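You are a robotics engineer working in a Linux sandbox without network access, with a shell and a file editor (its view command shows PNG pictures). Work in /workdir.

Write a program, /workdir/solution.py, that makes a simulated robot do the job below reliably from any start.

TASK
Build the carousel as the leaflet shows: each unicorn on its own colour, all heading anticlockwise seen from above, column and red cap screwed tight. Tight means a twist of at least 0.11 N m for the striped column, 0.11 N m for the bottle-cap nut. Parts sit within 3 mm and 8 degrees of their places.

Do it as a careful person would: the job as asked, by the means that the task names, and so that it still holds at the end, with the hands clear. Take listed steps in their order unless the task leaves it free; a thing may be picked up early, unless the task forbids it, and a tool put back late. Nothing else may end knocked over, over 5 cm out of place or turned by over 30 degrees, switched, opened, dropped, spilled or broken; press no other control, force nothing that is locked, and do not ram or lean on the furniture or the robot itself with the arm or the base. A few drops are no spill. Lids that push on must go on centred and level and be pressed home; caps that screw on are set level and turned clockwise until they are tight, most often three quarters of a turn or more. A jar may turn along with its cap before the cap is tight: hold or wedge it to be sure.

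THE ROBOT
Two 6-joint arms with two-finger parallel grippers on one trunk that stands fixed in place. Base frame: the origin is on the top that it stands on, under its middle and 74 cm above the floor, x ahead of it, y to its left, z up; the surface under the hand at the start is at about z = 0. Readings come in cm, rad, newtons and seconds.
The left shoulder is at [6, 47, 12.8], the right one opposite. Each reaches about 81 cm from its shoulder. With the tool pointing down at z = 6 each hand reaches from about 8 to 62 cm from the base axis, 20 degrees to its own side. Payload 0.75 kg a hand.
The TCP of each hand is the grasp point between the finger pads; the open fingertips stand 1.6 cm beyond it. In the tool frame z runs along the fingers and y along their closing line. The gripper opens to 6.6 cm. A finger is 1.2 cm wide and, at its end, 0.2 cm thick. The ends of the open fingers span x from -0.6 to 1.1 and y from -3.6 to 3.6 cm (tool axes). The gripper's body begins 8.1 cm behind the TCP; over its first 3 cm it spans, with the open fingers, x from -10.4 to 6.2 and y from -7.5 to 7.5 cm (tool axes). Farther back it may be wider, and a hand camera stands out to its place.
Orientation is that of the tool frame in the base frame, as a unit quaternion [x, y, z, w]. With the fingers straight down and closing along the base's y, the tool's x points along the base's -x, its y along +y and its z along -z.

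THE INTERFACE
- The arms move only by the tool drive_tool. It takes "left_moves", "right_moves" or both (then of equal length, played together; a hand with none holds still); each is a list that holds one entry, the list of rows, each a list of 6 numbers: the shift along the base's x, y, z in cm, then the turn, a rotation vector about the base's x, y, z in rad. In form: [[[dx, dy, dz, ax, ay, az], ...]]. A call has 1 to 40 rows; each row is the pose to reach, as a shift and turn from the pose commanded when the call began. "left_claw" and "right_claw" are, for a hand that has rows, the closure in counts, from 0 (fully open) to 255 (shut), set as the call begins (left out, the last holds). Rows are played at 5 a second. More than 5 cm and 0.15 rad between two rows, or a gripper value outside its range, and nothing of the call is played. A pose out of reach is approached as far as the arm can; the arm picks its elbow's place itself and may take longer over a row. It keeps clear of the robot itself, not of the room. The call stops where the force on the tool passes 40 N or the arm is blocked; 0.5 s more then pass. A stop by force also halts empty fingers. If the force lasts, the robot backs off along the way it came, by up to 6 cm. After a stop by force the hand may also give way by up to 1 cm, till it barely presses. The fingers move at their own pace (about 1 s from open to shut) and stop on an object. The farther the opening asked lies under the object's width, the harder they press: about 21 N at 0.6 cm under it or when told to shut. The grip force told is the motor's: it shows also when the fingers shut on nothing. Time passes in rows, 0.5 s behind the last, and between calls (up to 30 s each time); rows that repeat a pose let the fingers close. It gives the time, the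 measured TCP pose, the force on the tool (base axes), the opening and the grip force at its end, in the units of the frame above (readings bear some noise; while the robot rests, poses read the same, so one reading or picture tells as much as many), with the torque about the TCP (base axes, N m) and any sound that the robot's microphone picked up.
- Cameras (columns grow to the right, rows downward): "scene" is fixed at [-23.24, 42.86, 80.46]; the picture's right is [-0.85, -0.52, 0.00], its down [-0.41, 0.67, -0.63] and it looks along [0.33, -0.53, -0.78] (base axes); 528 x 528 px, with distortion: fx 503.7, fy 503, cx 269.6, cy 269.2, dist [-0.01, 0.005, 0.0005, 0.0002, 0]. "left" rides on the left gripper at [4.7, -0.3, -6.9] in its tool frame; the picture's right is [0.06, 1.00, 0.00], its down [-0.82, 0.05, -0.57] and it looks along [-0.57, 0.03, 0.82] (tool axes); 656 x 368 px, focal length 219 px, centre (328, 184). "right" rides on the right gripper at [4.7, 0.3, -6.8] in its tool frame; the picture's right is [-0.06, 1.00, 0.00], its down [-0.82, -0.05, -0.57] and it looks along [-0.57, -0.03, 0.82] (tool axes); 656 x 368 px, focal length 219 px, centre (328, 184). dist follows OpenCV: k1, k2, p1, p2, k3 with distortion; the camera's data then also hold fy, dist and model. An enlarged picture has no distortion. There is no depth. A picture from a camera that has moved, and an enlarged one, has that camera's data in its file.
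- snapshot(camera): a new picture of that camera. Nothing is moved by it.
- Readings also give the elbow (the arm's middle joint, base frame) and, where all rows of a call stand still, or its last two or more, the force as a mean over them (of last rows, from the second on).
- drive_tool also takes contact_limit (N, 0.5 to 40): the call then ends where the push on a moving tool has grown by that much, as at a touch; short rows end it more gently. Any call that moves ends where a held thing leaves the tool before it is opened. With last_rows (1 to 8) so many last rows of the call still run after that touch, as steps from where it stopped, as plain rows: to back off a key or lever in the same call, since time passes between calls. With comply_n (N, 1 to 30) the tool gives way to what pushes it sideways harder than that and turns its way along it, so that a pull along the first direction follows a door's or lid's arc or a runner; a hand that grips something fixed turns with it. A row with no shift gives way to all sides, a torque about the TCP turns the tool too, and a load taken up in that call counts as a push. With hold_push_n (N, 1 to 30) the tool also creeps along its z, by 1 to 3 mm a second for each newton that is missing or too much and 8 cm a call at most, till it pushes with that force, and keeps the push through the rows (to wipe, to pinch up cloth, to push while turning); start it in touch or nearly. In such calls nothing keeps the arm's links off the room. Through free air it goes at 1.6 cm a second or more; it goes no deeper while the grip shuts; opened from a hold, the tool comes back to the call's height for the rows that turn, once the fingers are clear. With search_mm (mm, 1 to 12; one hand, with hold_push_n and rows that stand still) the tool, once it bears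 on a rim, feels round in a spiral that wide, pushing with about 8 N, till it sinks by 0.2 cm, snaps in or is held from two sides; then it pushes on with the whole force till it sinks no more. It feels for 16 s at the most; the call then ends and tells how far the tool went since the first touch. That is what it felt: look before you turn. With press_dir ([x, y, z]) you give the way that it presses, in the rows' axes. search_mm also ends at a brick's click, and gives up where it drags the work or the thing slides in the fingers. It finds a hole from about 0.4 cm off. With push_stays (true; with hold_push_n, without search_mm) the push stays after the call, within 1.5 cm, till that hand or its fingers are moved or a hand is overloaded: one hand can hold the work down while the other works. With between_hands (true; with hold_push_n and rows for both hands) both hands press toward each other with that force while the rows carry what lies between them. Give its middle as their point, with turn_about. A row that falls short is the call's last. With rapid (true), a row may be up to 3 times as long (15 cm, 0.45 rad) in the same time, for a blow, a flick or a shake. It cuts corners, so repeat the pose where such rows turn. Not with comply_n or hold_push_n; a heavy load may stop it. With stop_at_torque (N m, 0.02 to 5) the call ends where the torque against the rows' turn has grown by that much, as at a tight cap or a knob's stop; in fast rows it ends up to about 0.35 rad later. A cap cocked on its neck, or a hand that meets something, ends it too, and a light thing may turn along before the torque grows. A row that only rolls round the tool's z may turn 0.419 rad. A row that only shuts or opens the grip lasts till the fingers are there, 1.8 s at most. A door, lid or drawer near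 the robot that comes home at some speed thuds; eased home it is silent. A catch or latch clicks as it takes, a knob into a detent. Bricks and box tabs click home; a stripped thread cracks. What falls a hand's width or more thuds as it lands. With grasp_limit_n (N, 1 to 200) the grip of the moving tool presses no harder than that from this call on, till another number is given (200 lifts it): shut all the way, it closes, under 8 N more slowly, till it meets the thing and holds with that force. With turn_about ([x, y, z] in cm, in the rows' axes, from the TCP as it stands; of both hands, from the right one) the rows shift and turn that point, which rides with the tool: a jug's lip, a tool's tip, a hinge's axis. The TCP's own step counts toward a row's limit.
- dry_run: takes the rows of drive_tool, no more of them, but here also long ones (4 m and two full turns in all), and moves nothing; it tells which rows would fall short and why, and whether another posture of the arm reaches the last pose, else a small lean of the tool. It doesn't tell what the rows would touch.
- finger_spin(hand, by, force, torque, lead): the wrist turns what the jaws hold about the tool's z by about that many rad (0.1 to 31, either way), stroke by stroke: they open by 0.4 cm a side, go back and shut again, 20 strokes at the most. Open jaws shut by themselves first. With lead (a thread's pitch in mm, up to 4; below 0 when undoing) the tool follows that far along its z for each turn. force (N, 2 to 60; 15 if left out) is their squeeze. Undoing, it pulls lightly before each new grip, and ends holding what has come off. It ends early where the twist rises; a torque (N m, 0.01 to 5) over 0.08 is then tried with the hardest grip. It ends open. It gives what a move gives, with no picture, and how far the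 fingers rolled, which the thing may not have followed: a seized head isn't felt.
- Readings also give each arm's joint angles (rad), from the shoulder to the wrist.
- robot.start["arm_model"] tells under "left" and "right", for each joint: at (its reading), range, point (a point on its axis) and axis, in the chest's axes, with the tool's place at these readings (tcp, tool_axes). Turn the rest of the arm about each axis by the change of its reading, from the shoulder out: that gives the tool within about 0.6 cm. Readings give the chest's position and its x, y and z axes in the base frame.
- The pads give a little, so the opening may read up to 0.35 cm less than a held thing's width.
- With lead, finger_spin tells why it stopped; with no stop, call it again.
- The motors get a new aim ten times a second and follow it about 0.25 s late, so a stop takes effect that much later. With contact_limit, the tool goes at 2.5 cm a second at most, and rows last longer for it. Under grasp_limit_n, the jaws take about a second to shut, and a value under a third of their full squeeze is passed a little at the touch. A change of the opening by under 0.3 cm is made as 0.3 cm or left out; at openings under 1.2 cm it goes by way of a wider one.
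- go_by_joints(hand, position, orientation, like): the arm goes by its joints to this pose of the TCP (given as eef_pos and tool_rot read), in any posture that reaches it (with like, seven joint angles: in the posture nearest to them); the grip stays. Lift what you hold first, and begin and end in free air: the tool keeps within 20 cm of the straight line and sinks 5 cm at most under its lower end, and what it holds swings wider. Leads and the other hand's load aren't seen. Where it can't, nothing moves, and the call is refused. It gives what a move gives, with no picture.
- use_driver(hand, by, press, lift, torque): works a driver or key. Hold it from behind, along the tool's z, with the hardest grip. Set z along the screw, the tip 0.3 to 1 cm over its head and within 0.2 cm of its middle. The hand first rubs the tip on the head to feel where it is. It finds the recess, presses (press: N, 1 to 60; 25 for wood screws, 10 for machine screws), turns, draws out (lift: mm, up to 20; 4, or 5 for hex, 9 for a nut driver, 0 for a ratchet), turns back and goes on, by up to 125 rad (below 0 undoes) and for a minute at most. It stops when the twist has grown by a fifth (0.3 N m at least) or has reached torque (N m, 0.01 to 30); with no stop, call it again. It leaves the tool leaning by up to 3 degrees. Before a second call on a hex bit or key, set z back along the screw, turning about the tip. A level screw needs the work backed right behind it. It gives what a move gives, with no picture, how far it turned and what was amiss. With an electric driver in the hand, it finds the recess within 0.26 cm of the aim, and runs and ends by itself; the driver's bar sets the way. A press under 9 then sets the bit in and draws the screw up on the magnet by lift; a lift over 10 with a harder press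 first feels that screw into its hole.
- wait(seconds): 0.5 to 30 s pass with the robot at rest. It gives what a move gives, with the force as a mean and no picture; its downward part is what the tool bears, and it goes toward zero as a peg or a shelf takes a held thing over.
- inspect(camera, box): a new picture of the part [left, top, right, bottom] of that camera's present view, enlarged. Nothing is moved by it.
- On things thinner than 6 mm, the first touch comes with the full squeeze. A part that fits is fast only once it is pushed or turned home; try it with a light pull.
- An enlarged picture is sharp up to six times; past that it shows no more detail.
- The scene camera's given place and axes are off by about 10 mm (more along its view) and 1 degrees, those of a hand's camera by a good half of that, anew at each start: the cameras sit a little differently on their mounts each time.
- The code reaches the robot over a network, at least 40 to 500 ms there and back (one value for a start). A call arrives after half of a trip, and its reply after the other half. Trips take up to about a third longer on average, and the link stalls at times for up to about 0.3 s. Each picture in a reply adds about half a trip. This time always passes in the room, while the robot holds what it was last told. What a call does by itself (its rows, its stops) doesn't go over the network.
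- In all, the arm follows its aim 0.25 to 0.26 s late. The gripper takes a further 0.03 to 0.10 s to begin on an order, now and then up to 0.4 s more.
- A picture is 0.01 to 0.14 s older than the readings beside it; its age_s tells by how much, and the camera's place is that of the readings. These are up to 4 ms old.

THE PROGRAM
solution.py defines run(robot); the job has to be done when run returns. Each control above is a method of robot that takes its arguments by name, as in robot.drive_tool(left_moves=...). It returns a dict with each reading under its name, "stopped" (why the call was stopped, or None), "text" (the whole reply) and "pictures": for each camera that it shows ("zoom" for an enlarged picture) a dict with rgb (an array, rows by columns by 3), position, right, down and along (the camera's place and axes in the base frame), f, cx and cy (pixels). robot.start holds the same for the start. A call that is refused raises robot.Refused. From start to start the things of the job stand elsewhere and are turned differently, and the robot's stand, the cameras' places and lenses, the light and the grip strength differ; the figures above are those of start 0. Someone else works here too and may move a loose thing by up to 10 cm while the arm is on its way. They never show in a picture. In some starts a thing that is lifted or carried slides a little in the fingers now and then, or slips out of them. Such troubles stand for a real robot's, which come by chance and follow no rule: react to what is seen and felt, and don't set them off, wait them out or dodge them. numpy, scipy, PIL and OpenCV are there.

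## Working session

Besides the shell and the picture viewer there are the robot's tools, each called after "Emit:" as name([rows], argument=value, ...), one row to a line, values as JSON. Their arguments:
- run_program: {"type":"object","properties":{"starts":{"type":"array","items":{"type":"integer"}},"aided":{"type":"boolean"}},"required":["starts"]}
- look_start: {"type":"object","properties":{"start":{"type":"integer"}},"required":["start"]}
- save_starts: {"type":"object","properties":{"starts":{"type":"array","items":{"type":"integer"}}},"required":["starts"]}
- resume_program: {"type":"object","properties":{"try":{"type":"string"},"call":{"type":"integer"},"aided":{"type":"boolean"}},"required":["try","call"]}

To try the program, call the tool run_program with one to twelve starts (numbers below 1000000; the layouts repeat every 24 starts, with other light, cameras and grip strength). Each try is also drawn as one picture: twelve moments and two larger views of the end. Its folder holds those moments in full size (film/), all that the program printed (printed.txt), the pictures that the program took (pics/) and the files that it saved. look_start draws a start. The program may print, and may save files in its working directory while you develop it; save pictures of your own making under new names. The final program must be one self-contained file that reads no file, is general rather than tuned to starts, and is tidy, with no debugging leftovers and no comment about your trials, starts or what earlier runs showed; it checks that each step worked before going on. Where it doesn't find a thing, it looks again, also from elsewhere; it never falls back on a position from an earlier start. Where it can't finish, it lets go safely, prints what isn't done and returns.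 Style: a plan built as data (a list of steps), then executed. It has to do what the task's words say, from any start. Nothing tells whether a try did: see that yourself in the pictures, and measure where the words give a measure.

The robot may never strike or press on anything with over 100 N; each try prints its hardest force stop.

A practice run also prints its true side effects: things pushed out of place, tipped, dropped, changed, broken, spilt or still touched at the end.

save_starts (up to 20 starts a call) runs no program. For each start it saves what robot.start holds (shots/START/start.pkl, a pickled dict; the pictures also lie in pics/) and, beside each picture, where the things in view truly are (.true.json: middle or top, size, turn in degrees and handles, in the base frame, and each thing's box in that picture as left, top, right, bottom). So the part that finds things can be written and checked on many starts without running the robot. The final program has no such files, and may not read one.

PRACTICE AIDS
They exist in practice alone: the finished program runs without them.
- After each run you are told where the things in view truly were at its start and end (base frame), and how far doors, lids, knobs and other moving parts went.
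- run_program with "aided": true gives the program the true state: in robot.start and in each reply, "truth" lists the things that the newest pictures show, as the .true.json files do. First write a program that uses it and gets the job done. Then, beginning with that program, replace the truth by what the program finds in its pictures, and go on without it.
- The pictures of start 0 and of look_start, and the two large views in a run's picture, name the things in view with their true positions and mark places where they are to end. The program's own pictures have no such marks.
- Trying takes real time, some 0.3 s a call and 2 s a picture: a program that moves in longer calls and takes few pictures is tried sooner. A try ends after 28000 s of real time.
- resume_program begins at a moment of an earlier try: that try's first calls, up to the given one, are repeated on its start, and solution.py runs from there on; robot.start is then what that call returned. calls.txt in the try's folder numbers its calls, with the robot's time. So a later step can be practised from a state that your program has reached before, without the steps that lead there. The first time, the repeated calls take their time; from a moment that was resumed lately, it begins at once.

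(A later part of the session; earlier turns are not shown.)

```bash
cd /workdir/s; cat e_cell.py; cat res.sh; cat dev.py
```

```text
# ---------------------------------------------------------------- the table and the ways about it

BOARD = .6  # the top of the boards that the parts lie on

# How the left hand looks at the base: turn from its heading, elevation and distance. The right one mirrors that.
BASE_VIEWS = [(0, 60, 28), (0, 45, 38), (50, 58, 24), (0, 82, 21), (-55, 60, 24), (-130, 88, 24), (110, 80, 26),
              (0, 55, 26)]
# How it looks over its side of the table: at x and y, toward which yaw and from which elevation.
TABLE_VIEWS = [(12, 22, -90, 68), (10, 25, -175, 60), (12, 26, 90, 75), (18, 24, -5, 60)]


class Cell:
    """Both arms, and what is known of the parts on the table."""

    def __init__(self, robot):
        readings = dict(robot.start)
        self.arms = [Arm(robot, readings, side) for side in ('left', 'right')]
        self.base, self.deck, self.canopy, self.column = Base(), Deck(), Canopy(), Column()
        self.unicorns, self.cap, self.spacer = [Unicorn(colour) for colour in COLOURS], Cap(), Spacer()
        self.parts = [self.base, self.deck, self.canopy, self.column, *self.unicorns, self.cap, self.spacer]
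        self.fixtures = [Trunk()]
        self.fixtures[0].T = pose()
        self.built = [self.base]

    def other(self, arm):
        return self.arms[arm is self.arms[0]]

    def known(self, *but):
        return [part for part in self.parts + self.fixtures if part.T is not None and part not in but]

    def gauge(self, arm, opening, skip=(), moving=True):
        """A function that tells how far the hand keeps from all else at a tool pose.

        For a hand that is moving, its load, the table and the other arm count as well."""
        load = arm.load if moving else None
        cloud = [moved(part.T, part.skin) for part in self.known(load, *skip)] + [self.other(arm).body()] * moving
        own = hand_pieces(opening) + ([moved(arm.grip, load.skin)] if load else [])
        cloud, own = np.concatenate(cloud), np.concatenate(own)
        ground = BOARD + (12.4 if self.column.T is None else 1.5) if moving else -9

        def room(T):
            near, X = moved(inv(T), cloud[norm(cloud - moved(T, [0, 0, -7])) < 20]), moved(T, own)
            leaflet = np.maximum(30 + X[:, 2] / 3 - X[:, 0], X[:, 2] - 27.5).min()
            gaps = [4, X[:, 2].min() - ground, leaflet if leaflet > 1 else np.exp((leaflet - 1) / 6)]
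            if len(near):
                gaps.append(hand_distance(near, opening).min())
                gaps += [load.distance(moved(inv(arm.grip), near)).min()] if load else []
            return min(gaps)
        return room

    def rest_pose(self, arm):
        return hand_pose((19, 28 * arm.sign, 24), -70 * arm.sign)

    def way(self, arm, goal, room):
        """Joint readings along a short way to the goal that keeps clear of everything, or None."""
        start = arm.q
        ends = [(end[:3, 3], room(end)) for end in (arm.tool_at(start), arm.tool_at(goal))]

        @cache
        def sweep(a, b):
            """The least share of the wanted gap that the hand keeps from a to b, and its path, slow where narrow."""
            worst, path, done, rows, gap = 1, [], 0, arm.rows(a, b), room(arm.tool_at(np.array(a)))
            while done < rows and worst > .3 and norm(np.subtract(b, a)) > .01:
                done = min(done + np.clip(gap / 2.5, .35, 1), rows)
                path.append(a + np.subtract(b, a) * done / rows)
                there = arm.tool_at(path[-1])
                gap, wanted = room(there), min(2.5, *(.8 * had + .2 * norm(there[:3, 3] - end) for end, had in ends))
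                worst = min(worst, (gap + .01) / (max(wanted, 0) + .01))
            return worst, path

        def around(q, *distances):
            """Postures above and beside this one, each after the cost of going there."""
            steps = [far * way for far in distances for way in (UP, *unit(ring(6) + .6 * UP))[:7 if far else 1]]
            return [(2 * norm(step) - step[2], tuple(p)) for step in steps
                    for p in [arm.solve(shifted(arm.tool_at(q), step), q)] if p is not None]

        best, way, first, last = .3, None, around(start, 0, 2, 4, 8, 13), around(goal, 0, 2, 4, 8, 13)
        vias = [(0, []), (15, [tuple(arm.solve(self.rest_pose(arm)))])]
        vias += [(cost + 8, [q]) for cost, q in around((start + goal) / 2, 10)]
        for _, stops in sorted((a + b + c, [tuple(start), p, *via, q, tuple(goal)])
                               for a, p in first for b, q in last for c, via in vias):
            legs = list(zip(stops, stops[1:]))
            if best < 1 and all(sweep(*leg)[0] > best for leg in legs[-1:] + legs):
                best, way = min(sweep(*leg)[0] for leg in legs), [q for leg in legs for q in sweep(*leg)[1]] or [goal]
        return way

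    def travel(self, arm, T, opening=None):
        """Takes the hand to T through free air."""
        goal = arm.solve(T)
        way = None if goal is None else self.way(arm, goal, self.gauge(arm, opening or arm.opening))
        if way is None:
            raise Trouble(f'there is no free way for the {arm.side} hand')
        arm.trim *= 0
        if arm.play(way, opening=opening) or norm(gap_to(arm.tool, T)[:3]) > 3.5:
            raise Trouble(f'the {arm.side} hand was held up on its way')

    def rest(self, arm):
        if norm(gap_to(arm.tool, self.rest_pose(arm))) > 3:
            self.travel(arm, self.rest_pose(arm))

    def free(self, arm, poses, gap=1.5):
        """Those of the tool poses that the hand can take."""
        room = self.gauge(arm, OPEN)
        return (T for T in poses if room(T) > gap and arm.solve(T) is not None)

    # ------------------------------------------------------------ seeing

    def look(self, arm, at=None):
        """A view with the other hand masked as well."""
        view, other = arm.look(at), self.other(arm)
        for piece in hand_pieces(other.opening):
            view.cover(moved(other.tool, piece))
        return view

    def outline(self, parts, T):
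        """The outline of these parts in the frame T, without what other parts hide, as a function of the eye."""
        bodies = [(part, inv(T) @ part.T) for part in self.known()]

        def outline(eye):
            edges = []
            for part, local in bodies:
                if part in parts:
                    own = merged([edge.moved(local) for edge in part.outline(moved(inv(local), eye))])
                    X = np.concatenate([edge.X for edge in own])
                    hidden = np.any([other.hides(moved(inv(L), X), moved(inv(L), eye), .04)
                                     for other, L in bodies if other is not part], axis=0)
                    for edge, gone in zip(own, np.split(hidden, np.cumsum([len(edge.X) for edge in own]))):
                        edge.shown &= ~gone
                    edges += own
            return edges
        return outline

    def put(self, part, T):
        """Notes a part's new pose. What is built moves as one."""
        if part in self.built and part.T is not None:
            move = T @ inv(part.T)
            for other in self.built:
                other.T = move @ other.T
        part.T = T

    def search(self, views, part, low, high):
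        """The best pose of a part between two corners of the table, and how well the views bear it out."""
        built = part in self.built
        others = [other for other in self.known(part, *self.built * built) if other.broad]
        best, was, level = (0, 0, None), part.T, part.level if built else BOARD - .1
        for score, guess in candidates(views, part, (*low, level), (*high, level), others):
            self.put(part, guess)
            outline = self.outline([part], guess)
            near = [view for view in views if view.sees(view.project(part.frame(0))).mean() > .4]
            if near and score > .5 * best[1]:
                starts = [guess @ yawed(turn) for turn in ((0, -12, 12, 180) if len(part.turns) > 1 else (0,))]
                starts += [shifted(guess, way) for way in ring(6) * max(part.size / 16, .6)]
                T = best_fit(near, outline, starts, (.7, part.slack), .7, .6).T
                fits = [Fit([view], outline, T, (.2, .02), .3) for view in near]
                share = sum(fit.support for fit in fits) / (sum(fit.sought for fit in fits) + 10)
                best = max(best, (share, score, T), key=lambda found: found[0] ** 2 * found[1])
        self.put(part, was)
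        return best

    def find_again(self, arm, part):
        """Looks for a part around where it was, from more and more sides."""
        views, middle = [], np.r_[part.place[:2], max(3, part.level * (part in self.built))]
        for turn, elevation in ((0, 62), (60, 60), (-60, 60), (180, 80)):
            views += self.views_of(arm, middle, 12 + part.size / 2, [(arm.heading(middle) + turn, elevation, 32)])
            share, _, T = self.search(views, part, middle[:2] - 12, middle[:2] + 12)
            if share > .5:
                return self.put(part, T)
        raise Trouble(f'the {part.name} is nowhere to be seen')

    def locate(self, arm):
        """Finds the carousel, which may have been pushed or turned."""
        self.find_again(arm, [part for part in self.built if part.broad][-1])

    def find_base(self, view):
        """The fit of the base in a view whose pose may be well off, or None."""
        guesses = [T for _, T in candidates([view], self.base, (8, -16, 0), (32, 16, 0), most=2)]
        fits = [Fit([view], self.base.outline, shifted(T, way), (2, (.08, .08, .001)), 1.5)
                for T in guesses for way in (0 * UP, 1.5 * UP, -1.5 * UP)]
        return max((fit for fit in fits if fit.share > .6), key=lambda fit: fit.merit, default=None)

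    def calibrate(self, _):
        """Finds the base, and each arm's flaws from how the base's look changes with the posture."""
        sightings, offs = [], []
        for arm in self.arms:
            arm.anchor()
            self.rest(arm)
        for arm in self.arms:
            arm.find_mount()
            arm.set_opening(OPEN)
            for turn, elevation, distance in BASE_VIEWS:
                middle = 2 * UP + (self.base.place if sightings else [19, 0, 0])
                yaw = arm.heading(middle) + arm.sign * turn
                for T in self.free(arm, [arm.aimed(middle, yaw, elevation, distance + more) for more in (0, 4, 8)]):
                    self.travel(arm, T)
                    view = self.look(arm, self.base.frame(3) if sightings else None)
                    arm.tint *= view.balance(middle + rings(60, (9.3, -2), (10, -2)))
                    fit = self.find_base(view)
                    if fit:
                        sightings.append((arm, view.q, inv(arm.tool_at(view.q)) @ fit.T))
                        offs = self.adjust(sightings)
                    break
            self.rest(arm)
            own = [off for off, seen in zip(offs, sightings) if seen[0] is arm]
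            if len(own) < 4 or np.median(own) > 6:
                raise Trouble(f'the {arm.side} camera does not make out the base')

    def adjust(self, sightings):
        """Sets the flaws with which all sightings show one base flat on the table. Gives how far off each one is."""
        def misses(x):
            for arm, flaws in zip(self.arms, x[:24].reshape(2, 12)):
                arm.flaws = flaws
            seen = [arm.tool_at(q) @ T for arm, q, T in sightings]
            offs = [np.r_[(T[:3, 3] - [*x[24:], 0]) / .1, T[:2, 2] / .005] for T in seen]
            return np.concatenate(offs + [x[:24] / .03])
        arm, q, T = sightings[-1]
        x = least_squares(misses, np.r_[self.arms[0].flaws, self.arms[1].flaws, moved(arm.tool_at(q), T[:3, 3])[:2]],
                          x_scale=np.repeat([.03, 1], [24, 2]), ftol=1e-3, loss='soft_l1', f_scale=1.5).x
        self.base.T = pose([*x[24:], 0])
        return norm(misses(x)[:-24].reshape(-1, 5))

    def views_of(self, arm, middle, radius, ways):
        """Views of a level patch from these directions: yaw, elevation and distance."""
        views = []
        for yaw, elevation, distance in ways:
            poses = [arm.aimed(middle, yaw, elevation + steeper, distance + more, 20)
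                     for more in (0, 4, 8) for steeper in (0, 12)]
            for T in self.free(arm, poses):
                self.travel(arm, T, opening=OPEN)
                views.append(self.look(arm, middle + ring(8) * radius))
                break
        return views

    def bare_spot(self, arm, part, avoid):
        """A pose for the part on the bare table, near where it is and far from other parts."""
        places = np.array([(x, y * arm.sign, 0) for x in range(10, 33, 2) for y in range(10, 41, 2)], float)
        radius, score = norm(part.skin[:, :2]).max(), np.zeros(len(places))
        ways = [(arm.heading(places.mean(0)) + turn, 70, 33) for turn in (0, 60)]
        for view in self.views_of(arm, (22, 25 * arm.sign, 3), 18, ways):
            uv = view.project(places[:, None] + rings(12, (radius / 2, 0), (radius + 1.5, 0)))
            score = np.maximum(score, (view.paint('grey')[view.pixels(uv)] * view.sees(uv)).mean(1))
        gaps = np.min([other.distance(moved(inv(other.T), places + UP)) for other in self.known(part)], axis=0) - radius
        marks = np.minimum(gaps, 5) + np.minimum(norm(places - avoid.place), 14) - norm(places - part.place) / 4
        return [pose(places[k]) for k in np.argsort(-marks) if score[k] > .9 and gaps[k] > 2]

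    def survey(self, parts):
        """Finds the loose parts."""
        sides = []
        for arm in self.arms:
            sides.append([view for x, y, yaw, elevation in TABLE_VIEWS
                          for view in self.views_of(arm, (x, y * arm.sign, 3), 18, [(yaw * arm.sign, elevation, 33)])])
            self.rest(arm)
        for part in parts:
            found = [(*self.search(views, part, (-8, 24 * arm.sign - 20), (40, 24 * arm.sign + 20)), arm, views)
                     for arm, views in zip(self.arms, sides)]
            share, _, part.T, arm, views = max(found, key=lambda f: f[0] ** 2 * f[1])
            if share < .4 and part.T is not None:
                ways = [(arm.heading(part.place) + turn, 55, 24) for turn in (-70, 0, 70)]
                views += self.views_of(arm, part.place + 2.5 * UP, 8, ways)
                share, _, part.T = self.search(views, part, part.place[:2] - 10, part.place[:2] + 10)
            if share < .2:
                raise Trouble(f'the {part.name} is nowhere to be seen')
#!/bin/sh
# res.sh RUN CALL exp.py
cd /workdir/s; python3 - "$1" "$2" <<'PY'
import pickle,sys,base64
D=pickle.load(open(f'/workdir/runs/{sys.argv[1]}/shots.pkl','rb')); n=int(sys.argv[2])
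open('res.py','w').write('RES = %r\n'%base64.b64encode(pickle.dumps((D['start'],D['states'][n],n))))
PY
./mk.sh dev.py res.py $3


# ================================================================ development only
import resource, pickle, time, traceback, sys, base64, zlib
SHOTS, CELL, FITS, CALLS, STATES, STEP = [], [], [], [0], {}, [0]
LOG, STREAM = open('log.txt', 'w'), open('stream.pkl', 'wb')
def log(*a):
    print(f'{now():.0f} c{CALLS[0]}', *a, file=LOG, flush=True)
def now():
    return CELL[0].arms[0].readings['time'] if CELL else 0
def r2(x, n=2):
    return np.round(np.asarray(x, float), n).tolist()
def show(T):
    return 'None' if T is None else f'{r2(T[:3,3])} yaw {yaw_of(T):.1f} tilt {r2(np.degrees(T[:2,2]),1)}'
def showgap(g):
    return f'{r2(g[:3])} {r2(np.degrees(g[3:]),1)}'
def force(a):
    return f"F {r2(a.reading('wrist_force'), 1)} M {r2(a.reading('wrist_torque'))} open {a.opening}"
_look = Cell.look
def _look2(self, arm, at=None):
    v = _look(self, arm, at)
    SHOTS.append(dict(rgb=v.image.clip(0, 255).astype(np.uint8), f=v.focal, c=v.centre, T=v.T, lens=arm.lens.T, q=v.q, side=arm.side, opening=arm.opening,
                      covered=np.packbits(v.covered), tag=sys._getframe(1).f_code.co_name, truth=arm.readings.get('truth'), time=arm.readings['time'],
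                      flaws=arm.flaws.copy(), tool=arm.tool, parts={p.name: p.T for p in self.parts}, held=[p.name for p in self.parts if p.held],
                      built=[p.name for p in self.built], call=CALLS[0]))
    pickle.dump(dict(rgb=cv2.imencode('.png', SHOTS[-1].pop('rgb'))[1], covered=zlib.compress(SHOTS[-1].pop('covered').tobytes()), **SHOTS[-1]), STREAM)
    STREAM.flush()
    v.n = len(SHOTS) - 1
    return v
Cell.look = _look2
_init = Cell.__init__
def _init2(self, robot):
    _init(self, robot); CELL[:] = [self]
Cell.__init__ = _init2
def save(robot):
    pickle.dump(dict(prof=PROF['log'], states=STATES, start={k: v for k, v in robot.start.items() if k != 'pictures'}), open('shots.pkl', 'wb'))
def trace(cls, name, after=None):
    inner = getattr(cls, name)
    def outer(self, *a, **k):
        try:
            r = inner(self, *a, **k)
        except Trouble as t:
            log(name, 'FAILED', t, lastfits())
            raise
        text = after(self, r, *a, **k) if after else ''
        if text is not None:
            log(name, text)
        return r
    setattr(cls, name, outer)
_fit = Fit.__init__
def _fit2(self, views, outline, guess, *a, **k):
    _fit(self, views, outline, guess, *a, **k)
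    FITS.append((self.merit, f'[#{",".join(str(getattr(v, "n", "")) for v in views)} sh {self.share:.2f} sup {self.support:.0f} d {showgap(gap_to(guess, self.T))}]'))
Fit.__init__ = _fit2
def lastfits():
    r = f'{len(FITS)}x' + max(FITS)[1] if FITS else ''; FITS.clear()
    return r
TN = {'spacer': 'spacer', 'cap': 'nut', 'deck': 'carousel deck', 'canopy': 'striped canopy', 'column': 'column', 'base': 'carousel base'}
def truly(part):
    name = TN.get(part.name) or part.colour + ' carousel'
    for s in SHOTS[:-3:-1]:
        for x in s['truth'] or []:
            if name in x['name']:
                return f"TRUE {x['centre']} {x['yaw']} {x.get('tilt')}"
    return ''
trace(Job, 'refit', lambda s, r, arm, part, *a: f'{part.name} {lastfits()}')
trace(Job, 'register', lambda s, r, *a: f'{r is not None} {lastfits()}')
trace(Job, 'measure', lambda s, r, arm: f'{lastfits()} off {showgap(gap_to(s.seat(arm.load), arm.load.T))}')
trace(Job, 'take', lambda s, r, arm, part, g: f'{arm.side} {part.name} grip {r2(arm.grip[:3, 3])} {r2(arm.grip[:3, 2])} {force(arm)}')
trace(Job, 'watch', lambda s, r, arm, *a: f'{r2(arm.tool[:3, 3], 1)} {r2(arm.tool[:3, 2])}')
trace(Job, 'check_load', lambda s, r, arm: None if arm.load.flat else f'{lastfits()} part {show(arm.load.T)} {truly(arm.load)}')
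trace(Job, 'insert', lambda s, r, arm, *a: f'{showgap(gap_to(s.seat(arm.load), arm.load.T))} {force(arm)}')
trace(Job, 'press_to', lambda s, r, arm, seat, h, e: f'{r} to {h:.2f} at {s.height(arm.load):.2f} {force(arm)}')
trace(Job, 'gets_home', lambda s, r, arm, seat: f'{r} off {showgap(gap_to(s.seat(arm.load), arm.load.T))}')
trace(Job, 'fit_seated', lambda s, r, arm, part, h: f'{r[0].share:.2f} {showgap(r[1])}')
trace(Job, 'line_up', lambda s, r, arm, *a: '')
TW = []
trace(Arm, 'wring', lambda s, r, *a: f'{r2(r)} {[TW.pop(0) for _ in list(TW)]}')
trace(Arm, 'spin', lambda s, r, *a: f'{r} {r2(s.q[5])} push {a[1]:.2f}')
_relax = Arm.relax
def _relax2(self):
    log('relax', force(self), r2(self.tool[:3, 3]))
    _relax(self)
Arm.relax = _relax2
trace(Arm, 'find_mount', lambda s, r: f'{r2(s.lens.T[:3, 3])} {lastfits()[:0]}')
trace(Cell, 'find_base', lambda s, r, v: f'{lastfits()}')
trace(Cell, 'adjust', lambda s, r, v: f'{r2(r, 1)}' if len(v) % 4 == 0 else None)
trace(Cell, 'search', lambda s, r, views, part, *a: f'{part.name} {len(views)} {r2(r[:2])} {show(r[2])} {lastfits()[:0]}' if part.T is not None or r[0] > .25 else None)
trace(Job, 'choose', lambda s, r, parts: None if sys._getframe(2).f_code.co_name in ('deck_marks', 'set_aside') else f'{r[0]:.1f} {r[1] and r[1].side} {r[2] and r[2].name}')
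trace(Job, 'turn_deck', lambda s, r, arm, *a: f'deck {show(s.deck.T)} h {s.height(arm.load):.2f} {force(arm)}')
trace(Job, 'regrip', lambda s, r, arm, part: f'{show(part.T)} {truly(part)}')
trace(Job, 'check_seat', lambda s, r, arm, part, *a: f'{part.name} {lastfits()} {show(part.T)} {truly(part)} base {truly(s.base)}')
def alltrue(s):
    return ' '.join(f"{x['name'][:2]}:{x['tilt']}" for x in SHOTS[-1]['truth'] or [] if 'unicorn' in x['name'])
trace(Job, 'see_lean', lambda s, r, parts: f'deck {yaw_of(s.deck.T):.0f} ' + ' '.join(f'{p.colour[:2]} {r2(np.degrees(rotvec(inv(s.seat(p)) @ p.T))[:2], 1)} {10 * norm(s.offset(p)):.1f}' for p in parts) + f' {alltrue(s)} {lastfits()[:0]}')
trace(Job, 'choose_prod', lambda s, r, parts, turn: f'{[p.colour for p in parts]} turn {turn} ' + (f'{r[0].side} {r[1].colour} z {r2(r[2][2][:3, 2])} x {r2(r[2][2][:3, 0])}' if r else 'None'))
trace(Job, 'nudge', lambda s, r, arm, part, way: f'{arm.side} {part.name}')
trace(Job, 'set_aside', lambda s, r, *a: f'{r}')
trace(Job, 'bring_slot_round')
trace(Arm, 'clears_itself', lambda s, r, T, op, sp: None if r else f'NO {op} {sp} {r2(T[:3, 3], 1)} {r2(T[:3, 2])}')
trace(Job, 'set_down', lambda s, r, arm: show(s.origin))
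trace(Cell, 'travel', lambda *a, **k: None)
_settle = Arm.settle
def _settle2(self, T, *a, **k):
    n = CALLS[0]
    try:
        return _settle(self, T, *a, **k)
    finally:
        log(f'settle n{CALLS[0] - n} {showgap(gap_to(T, self.tool))}' + (f' q {r2(self.q)}' if CALLS[0] - n > 3 else ''))
Arm.settle = _settle2
PROF = dict(cpu=time.process_time(), log=[])
_call = Arm.call
def _call2(self, control, **k):
    CALLS[0] += 1
    w, t, cpu = time.time(), self.readings['time'], time.process_time() - PROF['cpu']
    try:
        r = _call(self, control, **k)
    except Trouble as trouble:
        CALLS[0] -= 1
        log('REFUSED', control, trouble)
        raise
    PROF['cpu'] = time.process_time()
    stack = [f.name for f in traceback.extract_stack()[1:-1]]
    if 'wring' in stack:
        TW.append((round(float(-self.reading('wrist_torque') @ self.tool[:3, 2]), 2), round(float(self.q[5]), 3)))
    PROF['log'].append((control, time.time() - w, self.readings['time'] - t, cpu, stack))
    if r.get('stopped') or 'heard' in r.get('text', ''):
        log('STOPPED', self.side, [s for s in stack if s not in ('outer', '_settle2')][-5:], r.get('stopped'), force(self), [l for l in r['text'].split('\n') if 'heard' in l])
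    return r
Arm.call = _call2
def mark(c, label, recover=False):
    name = lambda p: p and p.name
    own = {k: (('part', v.name) if isinstance(v, Part) else ('arm', v.side) if isinstance(v, Arm) else ('misses', [(p.name, T) for p, T in v]) if k == 'misses' else ('plain', v))
           for k, v in vars(c).items() if k not in BASIC}
    STATES[CALLS[0]] = pickle.loads(pickle.dumps(dict(parts={p.name: p.T for p in c.parts}, built=[p.name for p in c.built], step=STEP[0], recover=recover, own=own,
                arms=[dict(flaws=a.flaws, lens=a.lens.T, focal=a.lens.focal, tint=a.tint, load=name(a.load), grip=a.grip, aim=a.aim, trim=a.trim) for a in c.arms])))
    log(f'== {label}')
BASIC = 'arms base deck canopy column unicorns cap spacer parts fixtures built'.split()
_carry = carry_out
def carry_out(job, step, names):
    mark(job, PLAN[STEP[0]][0])
    r = _carry(job, step, names)
    STEP[0] += 1
    return r
_recover = Job.recover
def _recover2(self, *a):
    mark(self, 'recover', True)
    return _recover(self, *a)
Job.recover = _recover2
_print = print
def print(*a, **k):
    if 'file' not in k:
        log('PRINT', *a)
        a = (f'{now():.0f} c{CALLS[0]} s{STEP[0]}',) + a
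    _print(*a, **k)
def resumed(robot):
    """a job with the state that RES holds"""
    start, st, n = pickle.loads(base64.b64decode(RES))
    class R:
        def __getattr__(s, k): return getattr(robot, k)
    r = R(); r.__dict__['start'] = dict(start, **{k: v for k, v in robot.start.items() if k not in ('pictures', 'arm_model')})
    r.start['pictures'] = {h: dict(rgb=np.zeros((368, 656, 3), np.uint8), f=219, cx=328, cy=184, position=[0, 0, 0], right=[1, 0, 0], down=[0, 1, 0], along=[0, 0, 1]) for h in ('left', 'right')}
    c = Job(r); by = {p.name: p for p in c.parts}
    for k, T in st['parts'].items(): by[k].T = T
    c.built = [by[k] for k in st['built']]
    for a, d in zip(c.arms, st['arms']):
        a.flaws, a.lens.T, a.tint, a.load, a.grip = d['flaws'], d['lens'], d['tint'], d['load'] and by[d['load']], d['grip']
        a.lens.focal, a.aim, a.trim = d['focal'], d['aim'], d['trim']
        if a.load: a.load.held = True
    for k, (kind, v) in st.get('own', {}).items():
        setattr(c, k, by[v] if kind == 'part' else c.arms[v == 'right'] if kind == 'arm' else [(by[n], T) for n, T in v] if kind == 'misses' else [] if k == 'misses' else v)
    CALLS[0], STEP[0] = n, st.get('step', 0)
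    return c, r, st
_run = run
def run(robot):
    w = time.time()
    try:
        if 'RES' in globals():
            c, robot, st = resumed(robot)
            if 'experiment' in globals():
                experiment(c)
            else:
                if st.get('recover'):
                    part = c.part
                    try:
                        c.recover()
                        PLAN[STEP[0]][1](c, [p for p in c.parts if p.name in PLAN[STEP[0]][2]])
                        STEP[0] += 1
                    except Trouble as t:
                        print('Trouble', t); return
                while STEP[0] < min(len(PLAN), globals().get('UNTIL', 99)) and carry_out(c, *PLAN[STEP[0]][1:]):
                    pass
        else:
            _run(robot)
    except Exception:
        log(traceback.format_exc())
        print(traceback.format_exc()[-300:])
    finally:
        save(robot)
        print(f'wall {time.time() - w:.0f} peak MB {resource.getrusage(resource.RUSAGE_SELF).ru_maxrss >> 10}')
```

```bash
cd /workdir/w; cat mock.py; cat x_final.py; cat x_tip.py; cat ../s/d_arm.py | sed -n 1,376p
```

```text
"""logic test: ideal robot, ideal sight"""
import os,sys,pickle,glob,json,random
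k=int(sys.argv[1]); RATE=float(sys.argv[2]) if len(sys.argv)>2 else 0
os.makedirs(f'/workdir/w/mock/{k}',exist_ok=True); os.chdir(f'/workdir/w/mock/{k}')
for f in sorted(glob.glob('/workdir/s/[a-z]_*.py')): exec(compile(open(f).read(),f,'exec'))
random.seed(k)
L={}
for f in glob.glob(f'/workdir/shots/{k}/**/*.true.json',recursive=True):
    D=json.load(open(f))
    for x in (D if isinstance(D,list) else D.get('things',D)): L[x['name']]=x
TN={'spacer':'spacer','cap':'nut','deck':'carousel deck','canopy':'striped canopy','column':'column','base':'carousel base'}
def true_pose(part):
    t=[x for n,x in L.items() if (TN.get(part.name) or part.colour+' carousel') in n]
    if not t: print('layout incomplete',part.name); os._exit(0)
    t=t[0]; return yawed(t['yaw']-90*(part.name=='deck'),np.array(t['centre'])-[0,0,t['size'][2]/2])
class Mock:
    class Refused(Exception): pass
    def __init__(s):
        s.start=pickle.load(open(f'/workdir/shots/{k}/start.pkl','rb')); s.r={a:b for a,b in s.start.items() if a not in('pictures','truth')}
        s.arms={h:Arm(s,s.r,h) for h in('left','right')}; s.cmd={h:a.q for h,a in s.arms.items()}; s.turned=0
        for a in s.arms.values(): a.limits=np.array(s.start['arm_model'][a.side]['range'])[JOINTS]
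    def rest(s,h):
        a=s.arms[h]; q=s.cmd[h]+a.droop(s.cmd[h])[0]; j=np.zeros(7); j[JOINTS]=q; T=a.chain(q)[0]
        s.r[h+'_joint angles']=j.tolist(); s.r[h+'_eef_pos']=T[:3,3].tolist()
        M=np.eye(4)
        for i in range(2):
            p,R=moved(M,a.pivots[i]),cv2.Rodrigues(M[:3,:3]@a.axes[i]*(q[i]-a.zero[i]))[0]; M=pose(p-R@p,R)@M
        s.r[h+'_elbow']=moved(M,a.pivots[2]).tolist()
    def reply(s,dt,**m):
        s.r['time']+=dt; return dict(dict(s.r,stopped=None,text='',pictures={}),**m)
    def go_by_joints(s,hand,position,orientation,like):
        a=s.arms[hand]; q=a.solve(pose(position,Rotation.from_quat(orientation).as_matrix()),np.array(like)[JOINTS]); s.cmd[hand]=s.cmd[hand] if q is None else q; s.rest(hand); return s.reply(1)
    def drive_tool(s,stop_at_torque=None,**k):
        h='left' if 'left_moves' in k else 'right'; a=s.arms[h]; rows=np.array(k[h+'_moves'][0]); T0=P=a.chain(s.cmd[h])[0]; stop=None
        Ts=[pose(T0[:3,3]+r[:3],pose(turn=r[3:])[:3,:3]@T0[:3,:3]) for r in rows]
        for A,B in zip([T0]+Ts,Ts):
            g=gap_to(A,B); roll=abs(unit(g[3:])@A[:3,2])>.999
            if norm(g[:3])>5 or norm(g[3:])>(.419 if roll else .15): raise s.Refused(f'row too long {g}')
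        if stop_at_torque:
            s.turned+=1
            if s.turned%2==0: Ts=Ts[:len(Ts)//2]; stop='torque'
        for T in Ts:
            q=a.solve(T,s.cmd[h])
            if q is None: print('row out of reach',r2(s.cmd[h]),[f.name for f in traceback.extract_stack()[-9:-4]]); continue
            s.cmd[h]=q
        s.rest(h)
        if h+'_claw' in k:
            o=6.6*(1-k[h+'_claw']/255); tool=a.tool
            near=[p for p in CELL[0].parts if p.T is not None and p.distance(moved(inv(p.T),moved(tool,[[.3,0,1]])))[0]<.3]
            s.r[h+'_opening']=round(max([o]+[p.width-.1 for p in near]),2)
        s.r[h+'_wrist_torque']=(-.25*a.tool[:3,2]).tolist()
        return s.reply(len(Ts)*.2+.8,stopped=stop)
    def dry_run(s,**k): return dict(text='every row is in reach',stopped=None)
    def snapshot(s,camera,box=None):
        a=s.arms[camera]; T=a.tool@a.lens.T
        p=dict(rgb=np.full((368,656,3),100,np.uint8),f=219,cx=328,cy=184,position=T[:3,3],right=T[:3,0],down=T[:3,1],along=T[:3,2])
        return s.reply(.5,pictures={camera:p,'zoom':p})
    inspect=snapshot
class Fit:
    def __init__(s,views,outline,guess,slack,reach=.6):
        for v in views: outline(v.eye(guess))
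        s.T,s.share,s.support,s.sought,s.merit,s.spread=guess,.9,100,110,90,np.zeros(6)+.01
_bf=best_fit
def best_fit(*a,**k):
    f=_bf(*a,**k)
    if random.random()<RATE: f.share=.1
    return f
def _search(self,views,part,low,high):
    T=part.T if part.T is not None else true_pose(part)
    return (.8,.8,T) if (T[:2,3]>low).all() and (T[:2,3]<high).all() else (0,0,None)
Cell.search=_search
def _fb(self,view):
    f=Fit([],None,true_pose(self.base),None); return f
Cell.find_base=_fb
Arm.find_mount=lambda s:1.
if os.path.exists('/workdir/w/mock_more.py'): exec(open('/workdir/w/mock_more.py').read())
exec(compile(open('/workdir/s/dev.py').read(),'/workdir/s/dev.py','exec'))
def save(r): pass
run(Mock())


def audit_fit(c, views):
    """offsets of the unicorns' middles from their places on the deck"""
    deck, good = c.deck, []
    for p in c.unicorns:
        p.T = c.seat(p)
    fits = [(Fit([v], c.outline([deck], deck.T), deck.T @ yawed(a), (.5, (.03, .03, .1)), .7), v) for v in views[:3] for a in range(0, 360, 12)]
    c.put(deck, max(fits, key=lambda f: f[0].merit)[0].T)
    for v in views:
        move = c.register(v, [deck], deck.T)
        if move is not None:
            good.append(v.moved(inv(move)))
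    out = []
    for p in c.unicorns:
        seat = p.T = c.seat(p)
        starts = [seat @ pose((0, 0, .6)) @ pose(turn=(a, f, 0)) @ pose((0, 0, -.6)) for f in (0, .08, -.08) for a in (0, -.08, .08)]
        fit = max((Fit(good, c.outline([p], seat), s, (.06, (.06, .06, .04)), .3) for s in starts), key=lambda f: f.merit)
        p.T = fit.T
        L = inv(seat) @ fit.T
        m = moved(L, [0, 0, 3.55]) - [0, 0, 3.55]
        out.append(f'{p.colour[:2]} sh{fit.share:.2f}/{fit.support:.0f} lean {r2(np.degrees(rotvec(L)), 1)} mid {r2(m * 10, 1)} |{norm(m) * 10:.1f}|')
    return len(good), out
def audit(c, _):
    views, middle = [], c.deck.place + 3 * UP
    for arm in c.arms:
        with suppress(Trouble):
            for turn in (-55, -15, 25, 65):
                views += c.views_of(arm, middle, 9, [(arm.heading(middle) + arm.sign * turn, 22, 22)])
        with suppress(Trouble):
            c.rest(arm)
    try:
        n, out = audit_fit(c, views)
        log('AUDIT', len(views), n, '\n   ' + '\n   '.join(out))
    except Exception:
        log(traceback.format_exc())
PLAN.append(('audit', audit, []))
_call3=Arm.call
LAST={}
def _call4(self,control,**k):
    r=_call3(self,control,**k)
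    if control in('drive_tool','go_by_joints'):
        t=self.robot.snapshot(camera='scene').get('truth') or []
        now_={x['name'][:2] if 'unicorn' in x['name'] else x['name'].split()[-1]:(x['tilt'],x['centre'][0],x['centre'][1],x['yaw']) for x in t if 'unicorn' in x['name'] or x['name'] in('carousel base','carousel deck')}
        ch={n:(LAST.get(n),v) for n,v in now_.items() if n not in LAST or abs(LAST[n][0]-v[0])>1 or np.hypot(LAST[n][1]-v[1],LAST[n][2]-v[2])>.15 or abs(LAST[n][3]-v[3])>1}
        if ch:
            log('TIP',[f.name for f in traceback.extract_stack()[1:-1] if f.name not in('outer','_settle2','_relax2','command','play')][-3:],' '.join(f'{n}:{a and a[0]}>{b}' for n,(a,b) in ch.items()))
            LAST.update({n:b for n,(a,b) in ch.items()})
    return r
Arm.call=_call4


# ---------------------------------------------------------------- the arms

JOINTS = [0, 1, 3, 4, 5, 6]
OPEN = 6.6
ROLL = 2.8  # how far the wrist turns either way
STIFFNESS = 20000  # of the big joints, in N cm for each radian
LEAD = .125 / (2 * np.pi)  # the threads' way for each radian


def finger_outline(opening):
    """The edges of both fingers that the hand's camera sees, in the tool frame."""
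    edges = []
    for sign in (-1, 1):
        near, far, root, back, heel = (np.array([x, sign * (y + opening / 2), z]) for x, y, z in (
            (.99, -.005, 1.61), (.031, -.018, 1.594), (-1.549, .426, -2.7), (.989, .193, 1.61), (1.557, 1.432, -1.2)))
        edges += [line(.9 * near + .1 * far, .1 * near + .9 * far, 14, (0, -sign, 0), 'black', 'lit', darker=1),
                  line(.97 * far + .03 * root, root, 40, (0, -sign, 0), 'black', 'lit', darker=1),
                  line(.97 * back + .03 * heel, heel, 40, (1, 0, 0), 'black', 'lit', darker=1)]
    return edges


def cover_fingers(view, opening):
    """Masks the fingers in a view from their own hand, given in the tool frame."""
    corners = np.array([(.99, 0, 1.61), (.03, 0, 1.59), (-2.7, .75, -5.8), (-2.7, 20, -5.8), (1.8, 40, -2.3),
                        (1.8, 1.9, -2.3), (.99, .19, 1.61)]) + [0, opening / 2, 0]
    for sign in (-1, 1):
        uv = np.round(view.project(corners * [1, sign, 1])).clip(-30000, 30000).astype(np.int32)
        cv2.fillPoly(view.covered, [uv], 1)
        cv2.polylines(view.covered, [uv], True, 1, 5)


# The hand's convex pieces, each between two rectangles (x, x, y, y, z): finger, its root, rail, camera, motor, wrist.
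HAND = np.array([((0, 1, 0, .2, TIP), (-2.7, 2.8, 0, 3.2, -6)), ((-2.7, 2.8, 0, 3.2, -6), (-2.7, 2.8, 0, 3.2, -8)),
                 ((-2.7, 2.7, -7.5, 7.5, -8.1), (-3.5, 3.5, -7.5, 7.5, -12)),
                 ((3.2, 6.2, -2.2, 2.2, -6.5), (3.2, 6.5, -2.2, 2.2, -11)),
                 ((-10.4, -3.5, -2.5, 2.5, -9), (-10.4, -3.5, -2.5, 2.5, -15)),
                 ((-3.5, 3.5, -3.5, 3.5, -12), (-3.5, 3.5, -3.5, 3.5, -23))])


def hand_pieces(opening):
    """Points that fill each piece of the hand."""
    pieces = [np.array([(x, y, z) for x0, x1, y0, y1, z in np.linspace(*piece, 4)
                        for x in (x0, (x0 + x1) / 2, x1) for y in (y0, (y0 + y1) / 2, y1)]) for piece in HAND]
    return [(piece + [0, opening / 2, 0]) * [1, sign, 1] for piece in pieces[:2] for sign in (-1, 1)] + pieces[2:]


def hand_distance(X, opening):
    """How far points, given in the tool frame, lie from the hand."""
    x, y, z = X[:, 0], np.abs(X[:, 1]) - opening / 2 * (np.arange(len(HAND)) < 2)[:, None], X[:, 2]
    front, back = HAND.transpose(1, 2, 0)[..., None]
    x0, x1, y0, y1, z0 = front + (back - front) * ramp(z, front[4], back[4])
    return np.sqrt(((x - x.clip(x0, x1)) ** 2 + (y - y.clip(y0, y1)) ** 2 + (z - z0) ** 2).min(0))


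class Arm:
    """One arm with its camera. Its poses are the true ones, as far as the flaws of its joints are known."""

    def __init__(self, robot, readings, side):
        self.robot, self.readings, self.side = robot, readings, side
        model = robot.start['arm_model'][side]
        chest = pose(readings['chest position'], np.transpose(readings['chest axes']))
        self.zero, self.limits = np.array(model['at'])[JOINTS], np.array(model['range'])[JOINTS]
        self.limits[3:5] = [-1.9, 1.9], [.3, self.limits[4, 1]]
        self.pivots = moved(chest, model['point'])[JOINTS]
        self.axes = unit(np.array(model['axis'])[JOINTS] @ chest[:3, :3].T)
        self.home = chest @ pose(model['tcp'], Rotation.from_matrix(np.transpose(model['tool_axes'])).as_matrix())
        self.shoulder = self.pivots[1]
        self.flaws = np.zeros(12)  # each joint's offset, then its sag under load
        self.lens = View(robot.start['pictures'][side]).moved(inv(self.chain(self.q)[0]))  # in the tool frame
        self.sign = np.sign(self.shoulder[1])
        self.clockwise = np.sign(self.axes[5] @ self.home[:3, 2])  # the sense of the last joint
        self.tint = np.ones(3, np.float32)  # the camera's colour cast
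        self.aim, self.trim = self.q, np.zeros(6)  # the joints' command, and how far off it they were found to rest
        self.cleared = {}  # what the robot has told about poses near its shoulder
        self.load, self.grip = None, None  # the part in the hand, and its pose in the tool frame

    def reading(self, name):
        return np.array(self.readings[f'{self.side}_{name}'])

    def call(self, control, **arguments):
        try:
            reply = getattr(self.robot, control)(**arguments)
        except self.robot.Refused as refusal:
            raise Trouble(f'the {self.side} arm refused: {refusal}') from None
        self.readings.update({key: value for key, value in reply.items() if key != 'pictures'})
        if self.load:
            self.load.T = self.tool @ self.grip
        return reply

    def chain(self, q):
        """The tool's pose and Jacobian of a flawless arm."""
        T, pivots, axes = np.eye(4), np.zeros((6, 3)), np.zeros((6, 3))
        for i in range(6):
            pivots[i], axes[i] = moved(T, self.pivots[i]), T[:3, :3] @ self.axes[i]
            R = cv2.Rodrigues(axes[i] * (q[i] - self.zero[i]))[0]
            T = pose(pivots[i] - R @ pivots[i], R) @ T
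        T = T @ self.home
        return T, np.r_[np.cross(axes, T[:3, 3] - pivots).T, axes.T]

    def bend(self, q):
        """By how much the joints stand off their readings."""
        T, J = self.chain(q)
        load = J.T @ np.r_[-UP, np.cross(T[:3, :3] @ [-1, 0, -12], -UP)] / 40
        return self.flaws[:6] + self.flaws[6:] * load

    def tool_at(self, q):
        return self.chain(q + self.bend(q))[0]

    @property
    def q(self):
        q = self.reading('joint angles')[JOINTS]
        T, J = self.chain(q)
        return q + np.linalg.lstsq(J[:3], self.reading('eef_pos') - T[:3, 3], rcond=.05)[0]

    @property
    def tool(self):
        return self.tool_at(self.q)

    @property
    def opening(self):
        return float(self.reading('opening'))

    def holds(self, part):
        return max(.35 * part.width, part.width - .45) < self.opening < part.width + .25

    def solve(self, T, near=None):
        """The joint readings that put the tool at T, or None if it is out of reach."""
        wrist = moved(T, [0, 0, -norm(self.home[:3, 3] - self.pivots[4])]) - self.shoulder
        if norm(wrist) > norm(self.pivots[2] - self.shoulder) + norm(self.pivots[4] - self.pivots[2]) - .4:
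            return None
        if near is None:
            was = self.pivots[4] - self.shoulder
            swing = wrap(np.arctan2(wrist[1], wrist[0]) - np.arctan2(was[1], was[0])) * self.axes[0, 2]
            q = np.array([self.zero[0] + swing, norm(wrist) / 30 - 1.5, 3.6 - norm(wrist) / 22, 0, 1.5, 0])
            q[5] = rotvec(inv(self.chain(q)[0]) @ T)[2] * self.clockwise
        else:
            q = near + self.bend(near)
        weights = np.repeat([1, 20], 3)
        for _ in range(40):
            there, J = self.chain(q)
            miss, J = gap_to(there, T) * weights, J * weights[:, None]
            if norm(miss) < .003:
                q = q - self.bend(q - self.bend(q))
                q = wrap(q) if near is None else q
                within, spare = q.clip(self.limits[:, 0] + .03, self.limits[:, 1] - .03), 0 if near is None else .06
                return within if (np.abs(within - q) <= [0, 0, 0, 0, 0, spare]).all() else None
            step = np.linalg.solve(J.T @ J + .3 * np.eye(6), J.T @ miss)
            q += step * min(1, .4 / np.abs(step).max())
        return None

    def ease(self, q):
        """A mark for a posture: 0 for a comfortable one, less for one that is stretched or twisted."""
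        return -float(3 * ramp(q[2], .7, .2) + ramp(abs(q[3]), .5, 1.8) + 2 * ramp(q[4], .7, .3) + ramp(q[4], 1.9, 2.2)
                      + ramp(abs(q[5]), .5, 3) + ramp(abs(q[5]), 2.8, 3))

    def clears_itself(self, T, opening, spare):
        """Whether the hand gets down to T at this opening, with that much to spare toward the robot's own body."""
        key, q = (T.round(1).tobytes(), self.load or opening, spare), self.solve(T)
        if key not in self.cleared and q[2] > 2.2:
            if not self.load:
                self.set_opening(opening)
            poses = [self.chain(p)[0] for p in np.linspace(self.aim, self.solve(raised(T, 7), q), 12)]
            poses.append(shifted(self.chain(q)[0], spare * (unit((self.shoulder - T[:3, 3]) * [1, 1, 0]) - UP)))
            rows = [gap_to(poses[0], there).tolist() for there in poses[1:]]
            self.cleared[key] = f'{len(rows)} (' not in self.call('dry_run', **{f'{self.side}_moves': [rows]})['text']
        return self.cleared.get(key, True)

    def straight(self, q, T, pace=1.):
        """Joint readings along the straight way from q to T, or None."""
        start, path = self.tool_at(q), []
        gap = gap_to(start, T)
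        n = int(max(norm(gap[:3]) / pace, norm(gap[3:]) / .1)) + 1
        for i in range(n):
            q = self.solve(between(start, T, (i + 1) / n), q)
            if q is None:
                return None
            path.append(q)
        return path

    def rows(self, a, b):
        """How many rows the way by the joints from a to b takes at full pace."""
        poses = [self.chain(q)[0] for q in np.linspace(a, b, 9)]
        gaps = np.array([gap_to(A, B) for A, B in zip(poses, poses[1:])])
        return int(8 * max(norm(gaps[:, :3]).max() / 3.5, norm(gaps[:, 3:]).max() / .115)) + 1

    def droop(self, q):
        """By how much the joints rest off their command, and the half width of their friction."""
        sag = np.array([0, .0155 + .016 * q[1], .0065, 0, 0, 0])
        return sag + self.trim, np.array([.003, .006 + .6 * sag[1], .007, .003, .005, .004])

    def anchor(self):
        """Gives the arm a known command that leaves it where it is."""
        self.trim *= 0
        aim = self.q - self.droop(self.q)[0]
        T = self.chain(aim)[0]
        with suppress(Trouble):
            self.call('go_by_joints', hand=self.side, position=T[:3, 3].tolist(),
                      orientation=Rotation.from_matrix(T[:3, :3]).as_quat().tolist(),
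                      like=self.reading('joint angles').tolist())
            self.aim = aim

    def steps(self, a, b):
        """The joint commands that lead from a to b in rows of a length that is allowed."""
        gap = gap_to(self.chain(a)[0], self.chain(b)[0])
        rows = abs(b[5] - a[5]) / .4 if (a[:5] == b[:5]).all() else max(norm(gap[:3]) / 4.7, norm(gap[3:]) / .145)
        return np.linspace(a, b, int(rows) + 2)[1:]

    def command(self, aims, opening=None, **options):
        """Plays a list of joint commands. Tells why it was stopped, if it was."""
        if opening is not None:
            options[f'{self.side}_claw'] = int(round(255 * (1 - min(opening, OPEN) / OPEN)))
        aims = [aim for a, b in zip([self.aim, *aims], aims) for aim in self.steps(a, b)]
        for first in range(0, len(aims), 24):
            start, batch = self.chain(self.aim)[0], aims[first:first + 24]
            rows = [gap_to(start, self.chain(aim)[0]).tolist() for aim in batch]
            stopped = self.call('drive_tool', **{f'{self.side}_moves': [rows]}, **options)['stopped']
            self.aim = batch[-1]
            if stopped:
                self.aim = self.q
                self.anchor()
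            if self.load and not self.holds(self.load):
                raise Trouble(f'the {self.load.name} slipped out of the {self.side} hand')
            if stopped:
                return stopped

    def play(self, path, **options):
        """Moves along a list of joint readings, with the joints' sag and friction made up for."""
        path = [self.q, *path, path[-1]]
        steps = np.diff(path[:-1], axis=0)
        aims = []
        for q, step in zip(path, [steps[0], *steps, steps[-1]]):
            sag, friction = self.droop(q)
            aims.append(q - sag + .9 * friction * np.clip(step / (.2 * np.abs(step[:5]).max() + .0003), -1, 1))
        return self.command(aims + [path[-1] - sag], **options)

    def way_to(self, *poses, pace=1.):
        path = [self.q]
        for T in poses:
            leg = self.straight(path[-1], T, pace)
            if leg is None:
                raise Trouble(f'the {self.side} hand cannot reach that far')
            path += leg
        return path[1:]

    def slide(self, T, pace=1., **options):
        return self.play(self.way_to(T, pace=pace), **options)

    def settle(self, T, within=.12, rise=1.):
        """Comes down to T through free air, again and again until it rests near enough."""
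        path = self.way_to(T)
        for _ in range(5):
            if self.play(path):
                raise Trouble(f'the {self.side} hand met something')
            self.trim = np.clip(self.trim + .7 * (self.q - path[-1]), -.02, .02)
            miss = norm(gap_to(self.tool, T) * [1, 1, .5, 5, 5, 2])
            if miss < within:
                return
            if miss > .8:
                self.anchor()
            top = self.straight(path[-1], raised(T, rise), 2) or path
            aside = np.maximum(.012 - np.abs(top[-1] - path[-1]), 0) * np.sign(self.q - path[-1])
            path = [path[-1] + share * (top[-1] - path[-1] + aside) for share in (.5, 1, .75, .5, .25, 0)]
        if norm(gap_to(self.tool, T)[:3]) > .7:
            raise Trouble(f'the {self.side} hand does not get to its place')

    def set_opening(self, opening):
        if abs(opening - self.opening) > .1:
            self.command([self.aim] * (5 if abs(opening - self.opening) > 2.5 else 3), opening)

    def wind_back(self):
        """Turns the last joint alone anticlockwise, as far as it goes."""
        self.command([np.r_[self.aim[:5], -self.clockwise * ROLL]])

    def circling(self, axis, turns, push):
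        """Leans down with push (N), and gives the commands that then turn the hand clockwise about an upright axis."""
        path, start = [self.q], self.tool
        for turn in turns:
            path.append(self.solve(pose(axis - turn * LEAD * UP, -turn * UP) @ pose(-axis) @ start, path[-1]))
            if path[-1] is None:
                raise Trouble(f'the {self.side} hand cannot turn that far')
        self.trim *= 0
        aims = np.array(path) - self.droop(path[0])[0] - push * self.chain(path[0])[1][2] / STIFFNESS
        self.command(list(np.linspace(self.aim, aims[0], 4)[1:]))
        return list(aims[2:])

    def relax(self):
        self.command([self.q - self.droop(self.q)[0]] * 2)

    def spin(self, axis, push):
        """Turns as far as the wrist goes. Tells whether the twist rose before that."""
        angle = max(ROLL - self.clockwise * self.q[5], .1)
        aims = self.circling(axis, np.linspace(0, angle, int(angle / .14) + 2), push)
        stopped = self.command(aims, stop_at_torque=.1)
        self.relax()
        return bool(stopped)

    def wring(self, axis, push, wanted):
        """Turns on in small steps until the wrist bears the twist wanted. Gives the most that it bore twice running."""
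        twists = [0]
        for aim in self.circling(axis, np.arange(0, 1.2, .05), push):
            self.command([aim] * 2)
            twists.append(-self.reading('wrist_torque') @ self.tool[:3, 2])
            if min(twists[-2:]) > wanted:
                break
        self.relax()
        return np.minimum(twists[1:], twists[:-1]).max()

    def aimed(self, point, yaw, elevation, distance, off=20):
        """The tool pose from which the camera looks down at a point, off degrees beside the fingers' direction."""
        T, slope = hand_pose((0, 0, 0), yaw, 90 - elevation - off), np.radians(elevation)
        eye = point - distance * (bearing(yaw) * np.cos(slope) - UP * np.sin(slope))
        return shifted(T, eye - moved(T, self.lens.T[:3, 3]))

    def heading(self, point):
        """The yaw of the way from the shoulder to a point."""
        return np.degrees(np.arctan2(point[1] - self.shoulder[1], point[0] - self.shoulder[0]))

    def body(self):
        """Points on the hand and the forearm."""
        tool = self.tool
        forearm = np.linspace(moved(tool, [0, 0, -20]), self.reading('elbow'), 10)
        return np.concatenate([moved(tool, piece) for piece in hand_pieces(self.opening)]
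                              + [forearm + 3 * way for way in np.r_[np.eye(3), -np.eye(3)]])

    def picture(self, box=None):
        """A picture whose camera pose is given in the tool frame, as mounted by design."""
        if box is None:
            view = View(self.call('snapshot', camera=self.side)['pictures'][self.side])
        else:
            view = View(self.call('inspect', camera=self.side, box=[int(round(b)) for b in box])['pictures']['zoom'])
        return view.moved(inv(self.chain(self.q)[0]))

    def find_mount(self):
        """Works out from the fingers' outlines how the camera really sits on the hand."""
        self.set_opening(OPEN)
        self.lens = self.picture()
        middle = self.lens.project([0, 0, 0])
        shots = [(self.lens, self.opening)]
        for opening in (4.5, 2.5):
            self.set_opening(opening)
            shots.append((self.picture(np.r_[middle - [131, 74], middle + [131, 74]]), self.opening))
        across, along = np.linspace(-1.4, 1.4, 5), np.linspace(-2.4, 2.4, 7)
        guesses = [pose(self.lens.T[:3, :3] @ (x, y, z)) for x in across for y in across for z in along]
        fits = [Fit([self.lens], lambda eye: finger_outline(shots[0][1]), guess, (.5, .01)) for guess in guesses]
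        best = max(fits, key=lambda fit: fit.merit)
        if best.share < .6:
            raise Trouble(f'the {self.side} camera does not make out the fingers')
        x = np.r_[best.T[:3, 3], rotvec(best.T)]
        for reach in (4, 2):
            finds = [find_edges(view, finger_outline(opening), pose(x[:3], x[3:]), reach)[0] for view, opening in shots]

            def misses(x):
                return np.concatenate([x / np.repeat([.6, .01], 3)] + [
                    ((uv - view.project(moved(pose(x[:3], x[3:]), X))) * normal).sum(1) / .4
                    for (view, _), (X, uv, normal, _) in zip(shots, finds)])
            x = least_squares(misses, x, loss='soft_l1').x
        self.lens = self.lens.moved(inv(pose(x[:3], x[3:])))
        cover_fingers(self.lens, OPEN)

    def look(self, at=None):
        """A view in the base frame with the fingers masked, enlarged to the points given."""
        tool, box = self.tool, None
        if at is not None:
            size = np.array(self.lens.covered.shape[::-1])
            uv = self.lens.project(moved(inv(tool), at)).clip(0, size)
            span = np.maximum(uv.max(0) - uv.min(0), size / 5)
            span = size * (span / size).max()
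            corner = ((uv.max(0) + uv.min(0) - span) / 2).clip(0, size - span)
            box = np.r_[corner, corner + span] if span[0] < .9 * size[0] else None
        view = self.picture(box)
        view.T, view.image = self.lens.T, view.image / self.tint
        cover_fingers(view, self.opening)
        view.q = self.q
        return view.moved(tool)
```

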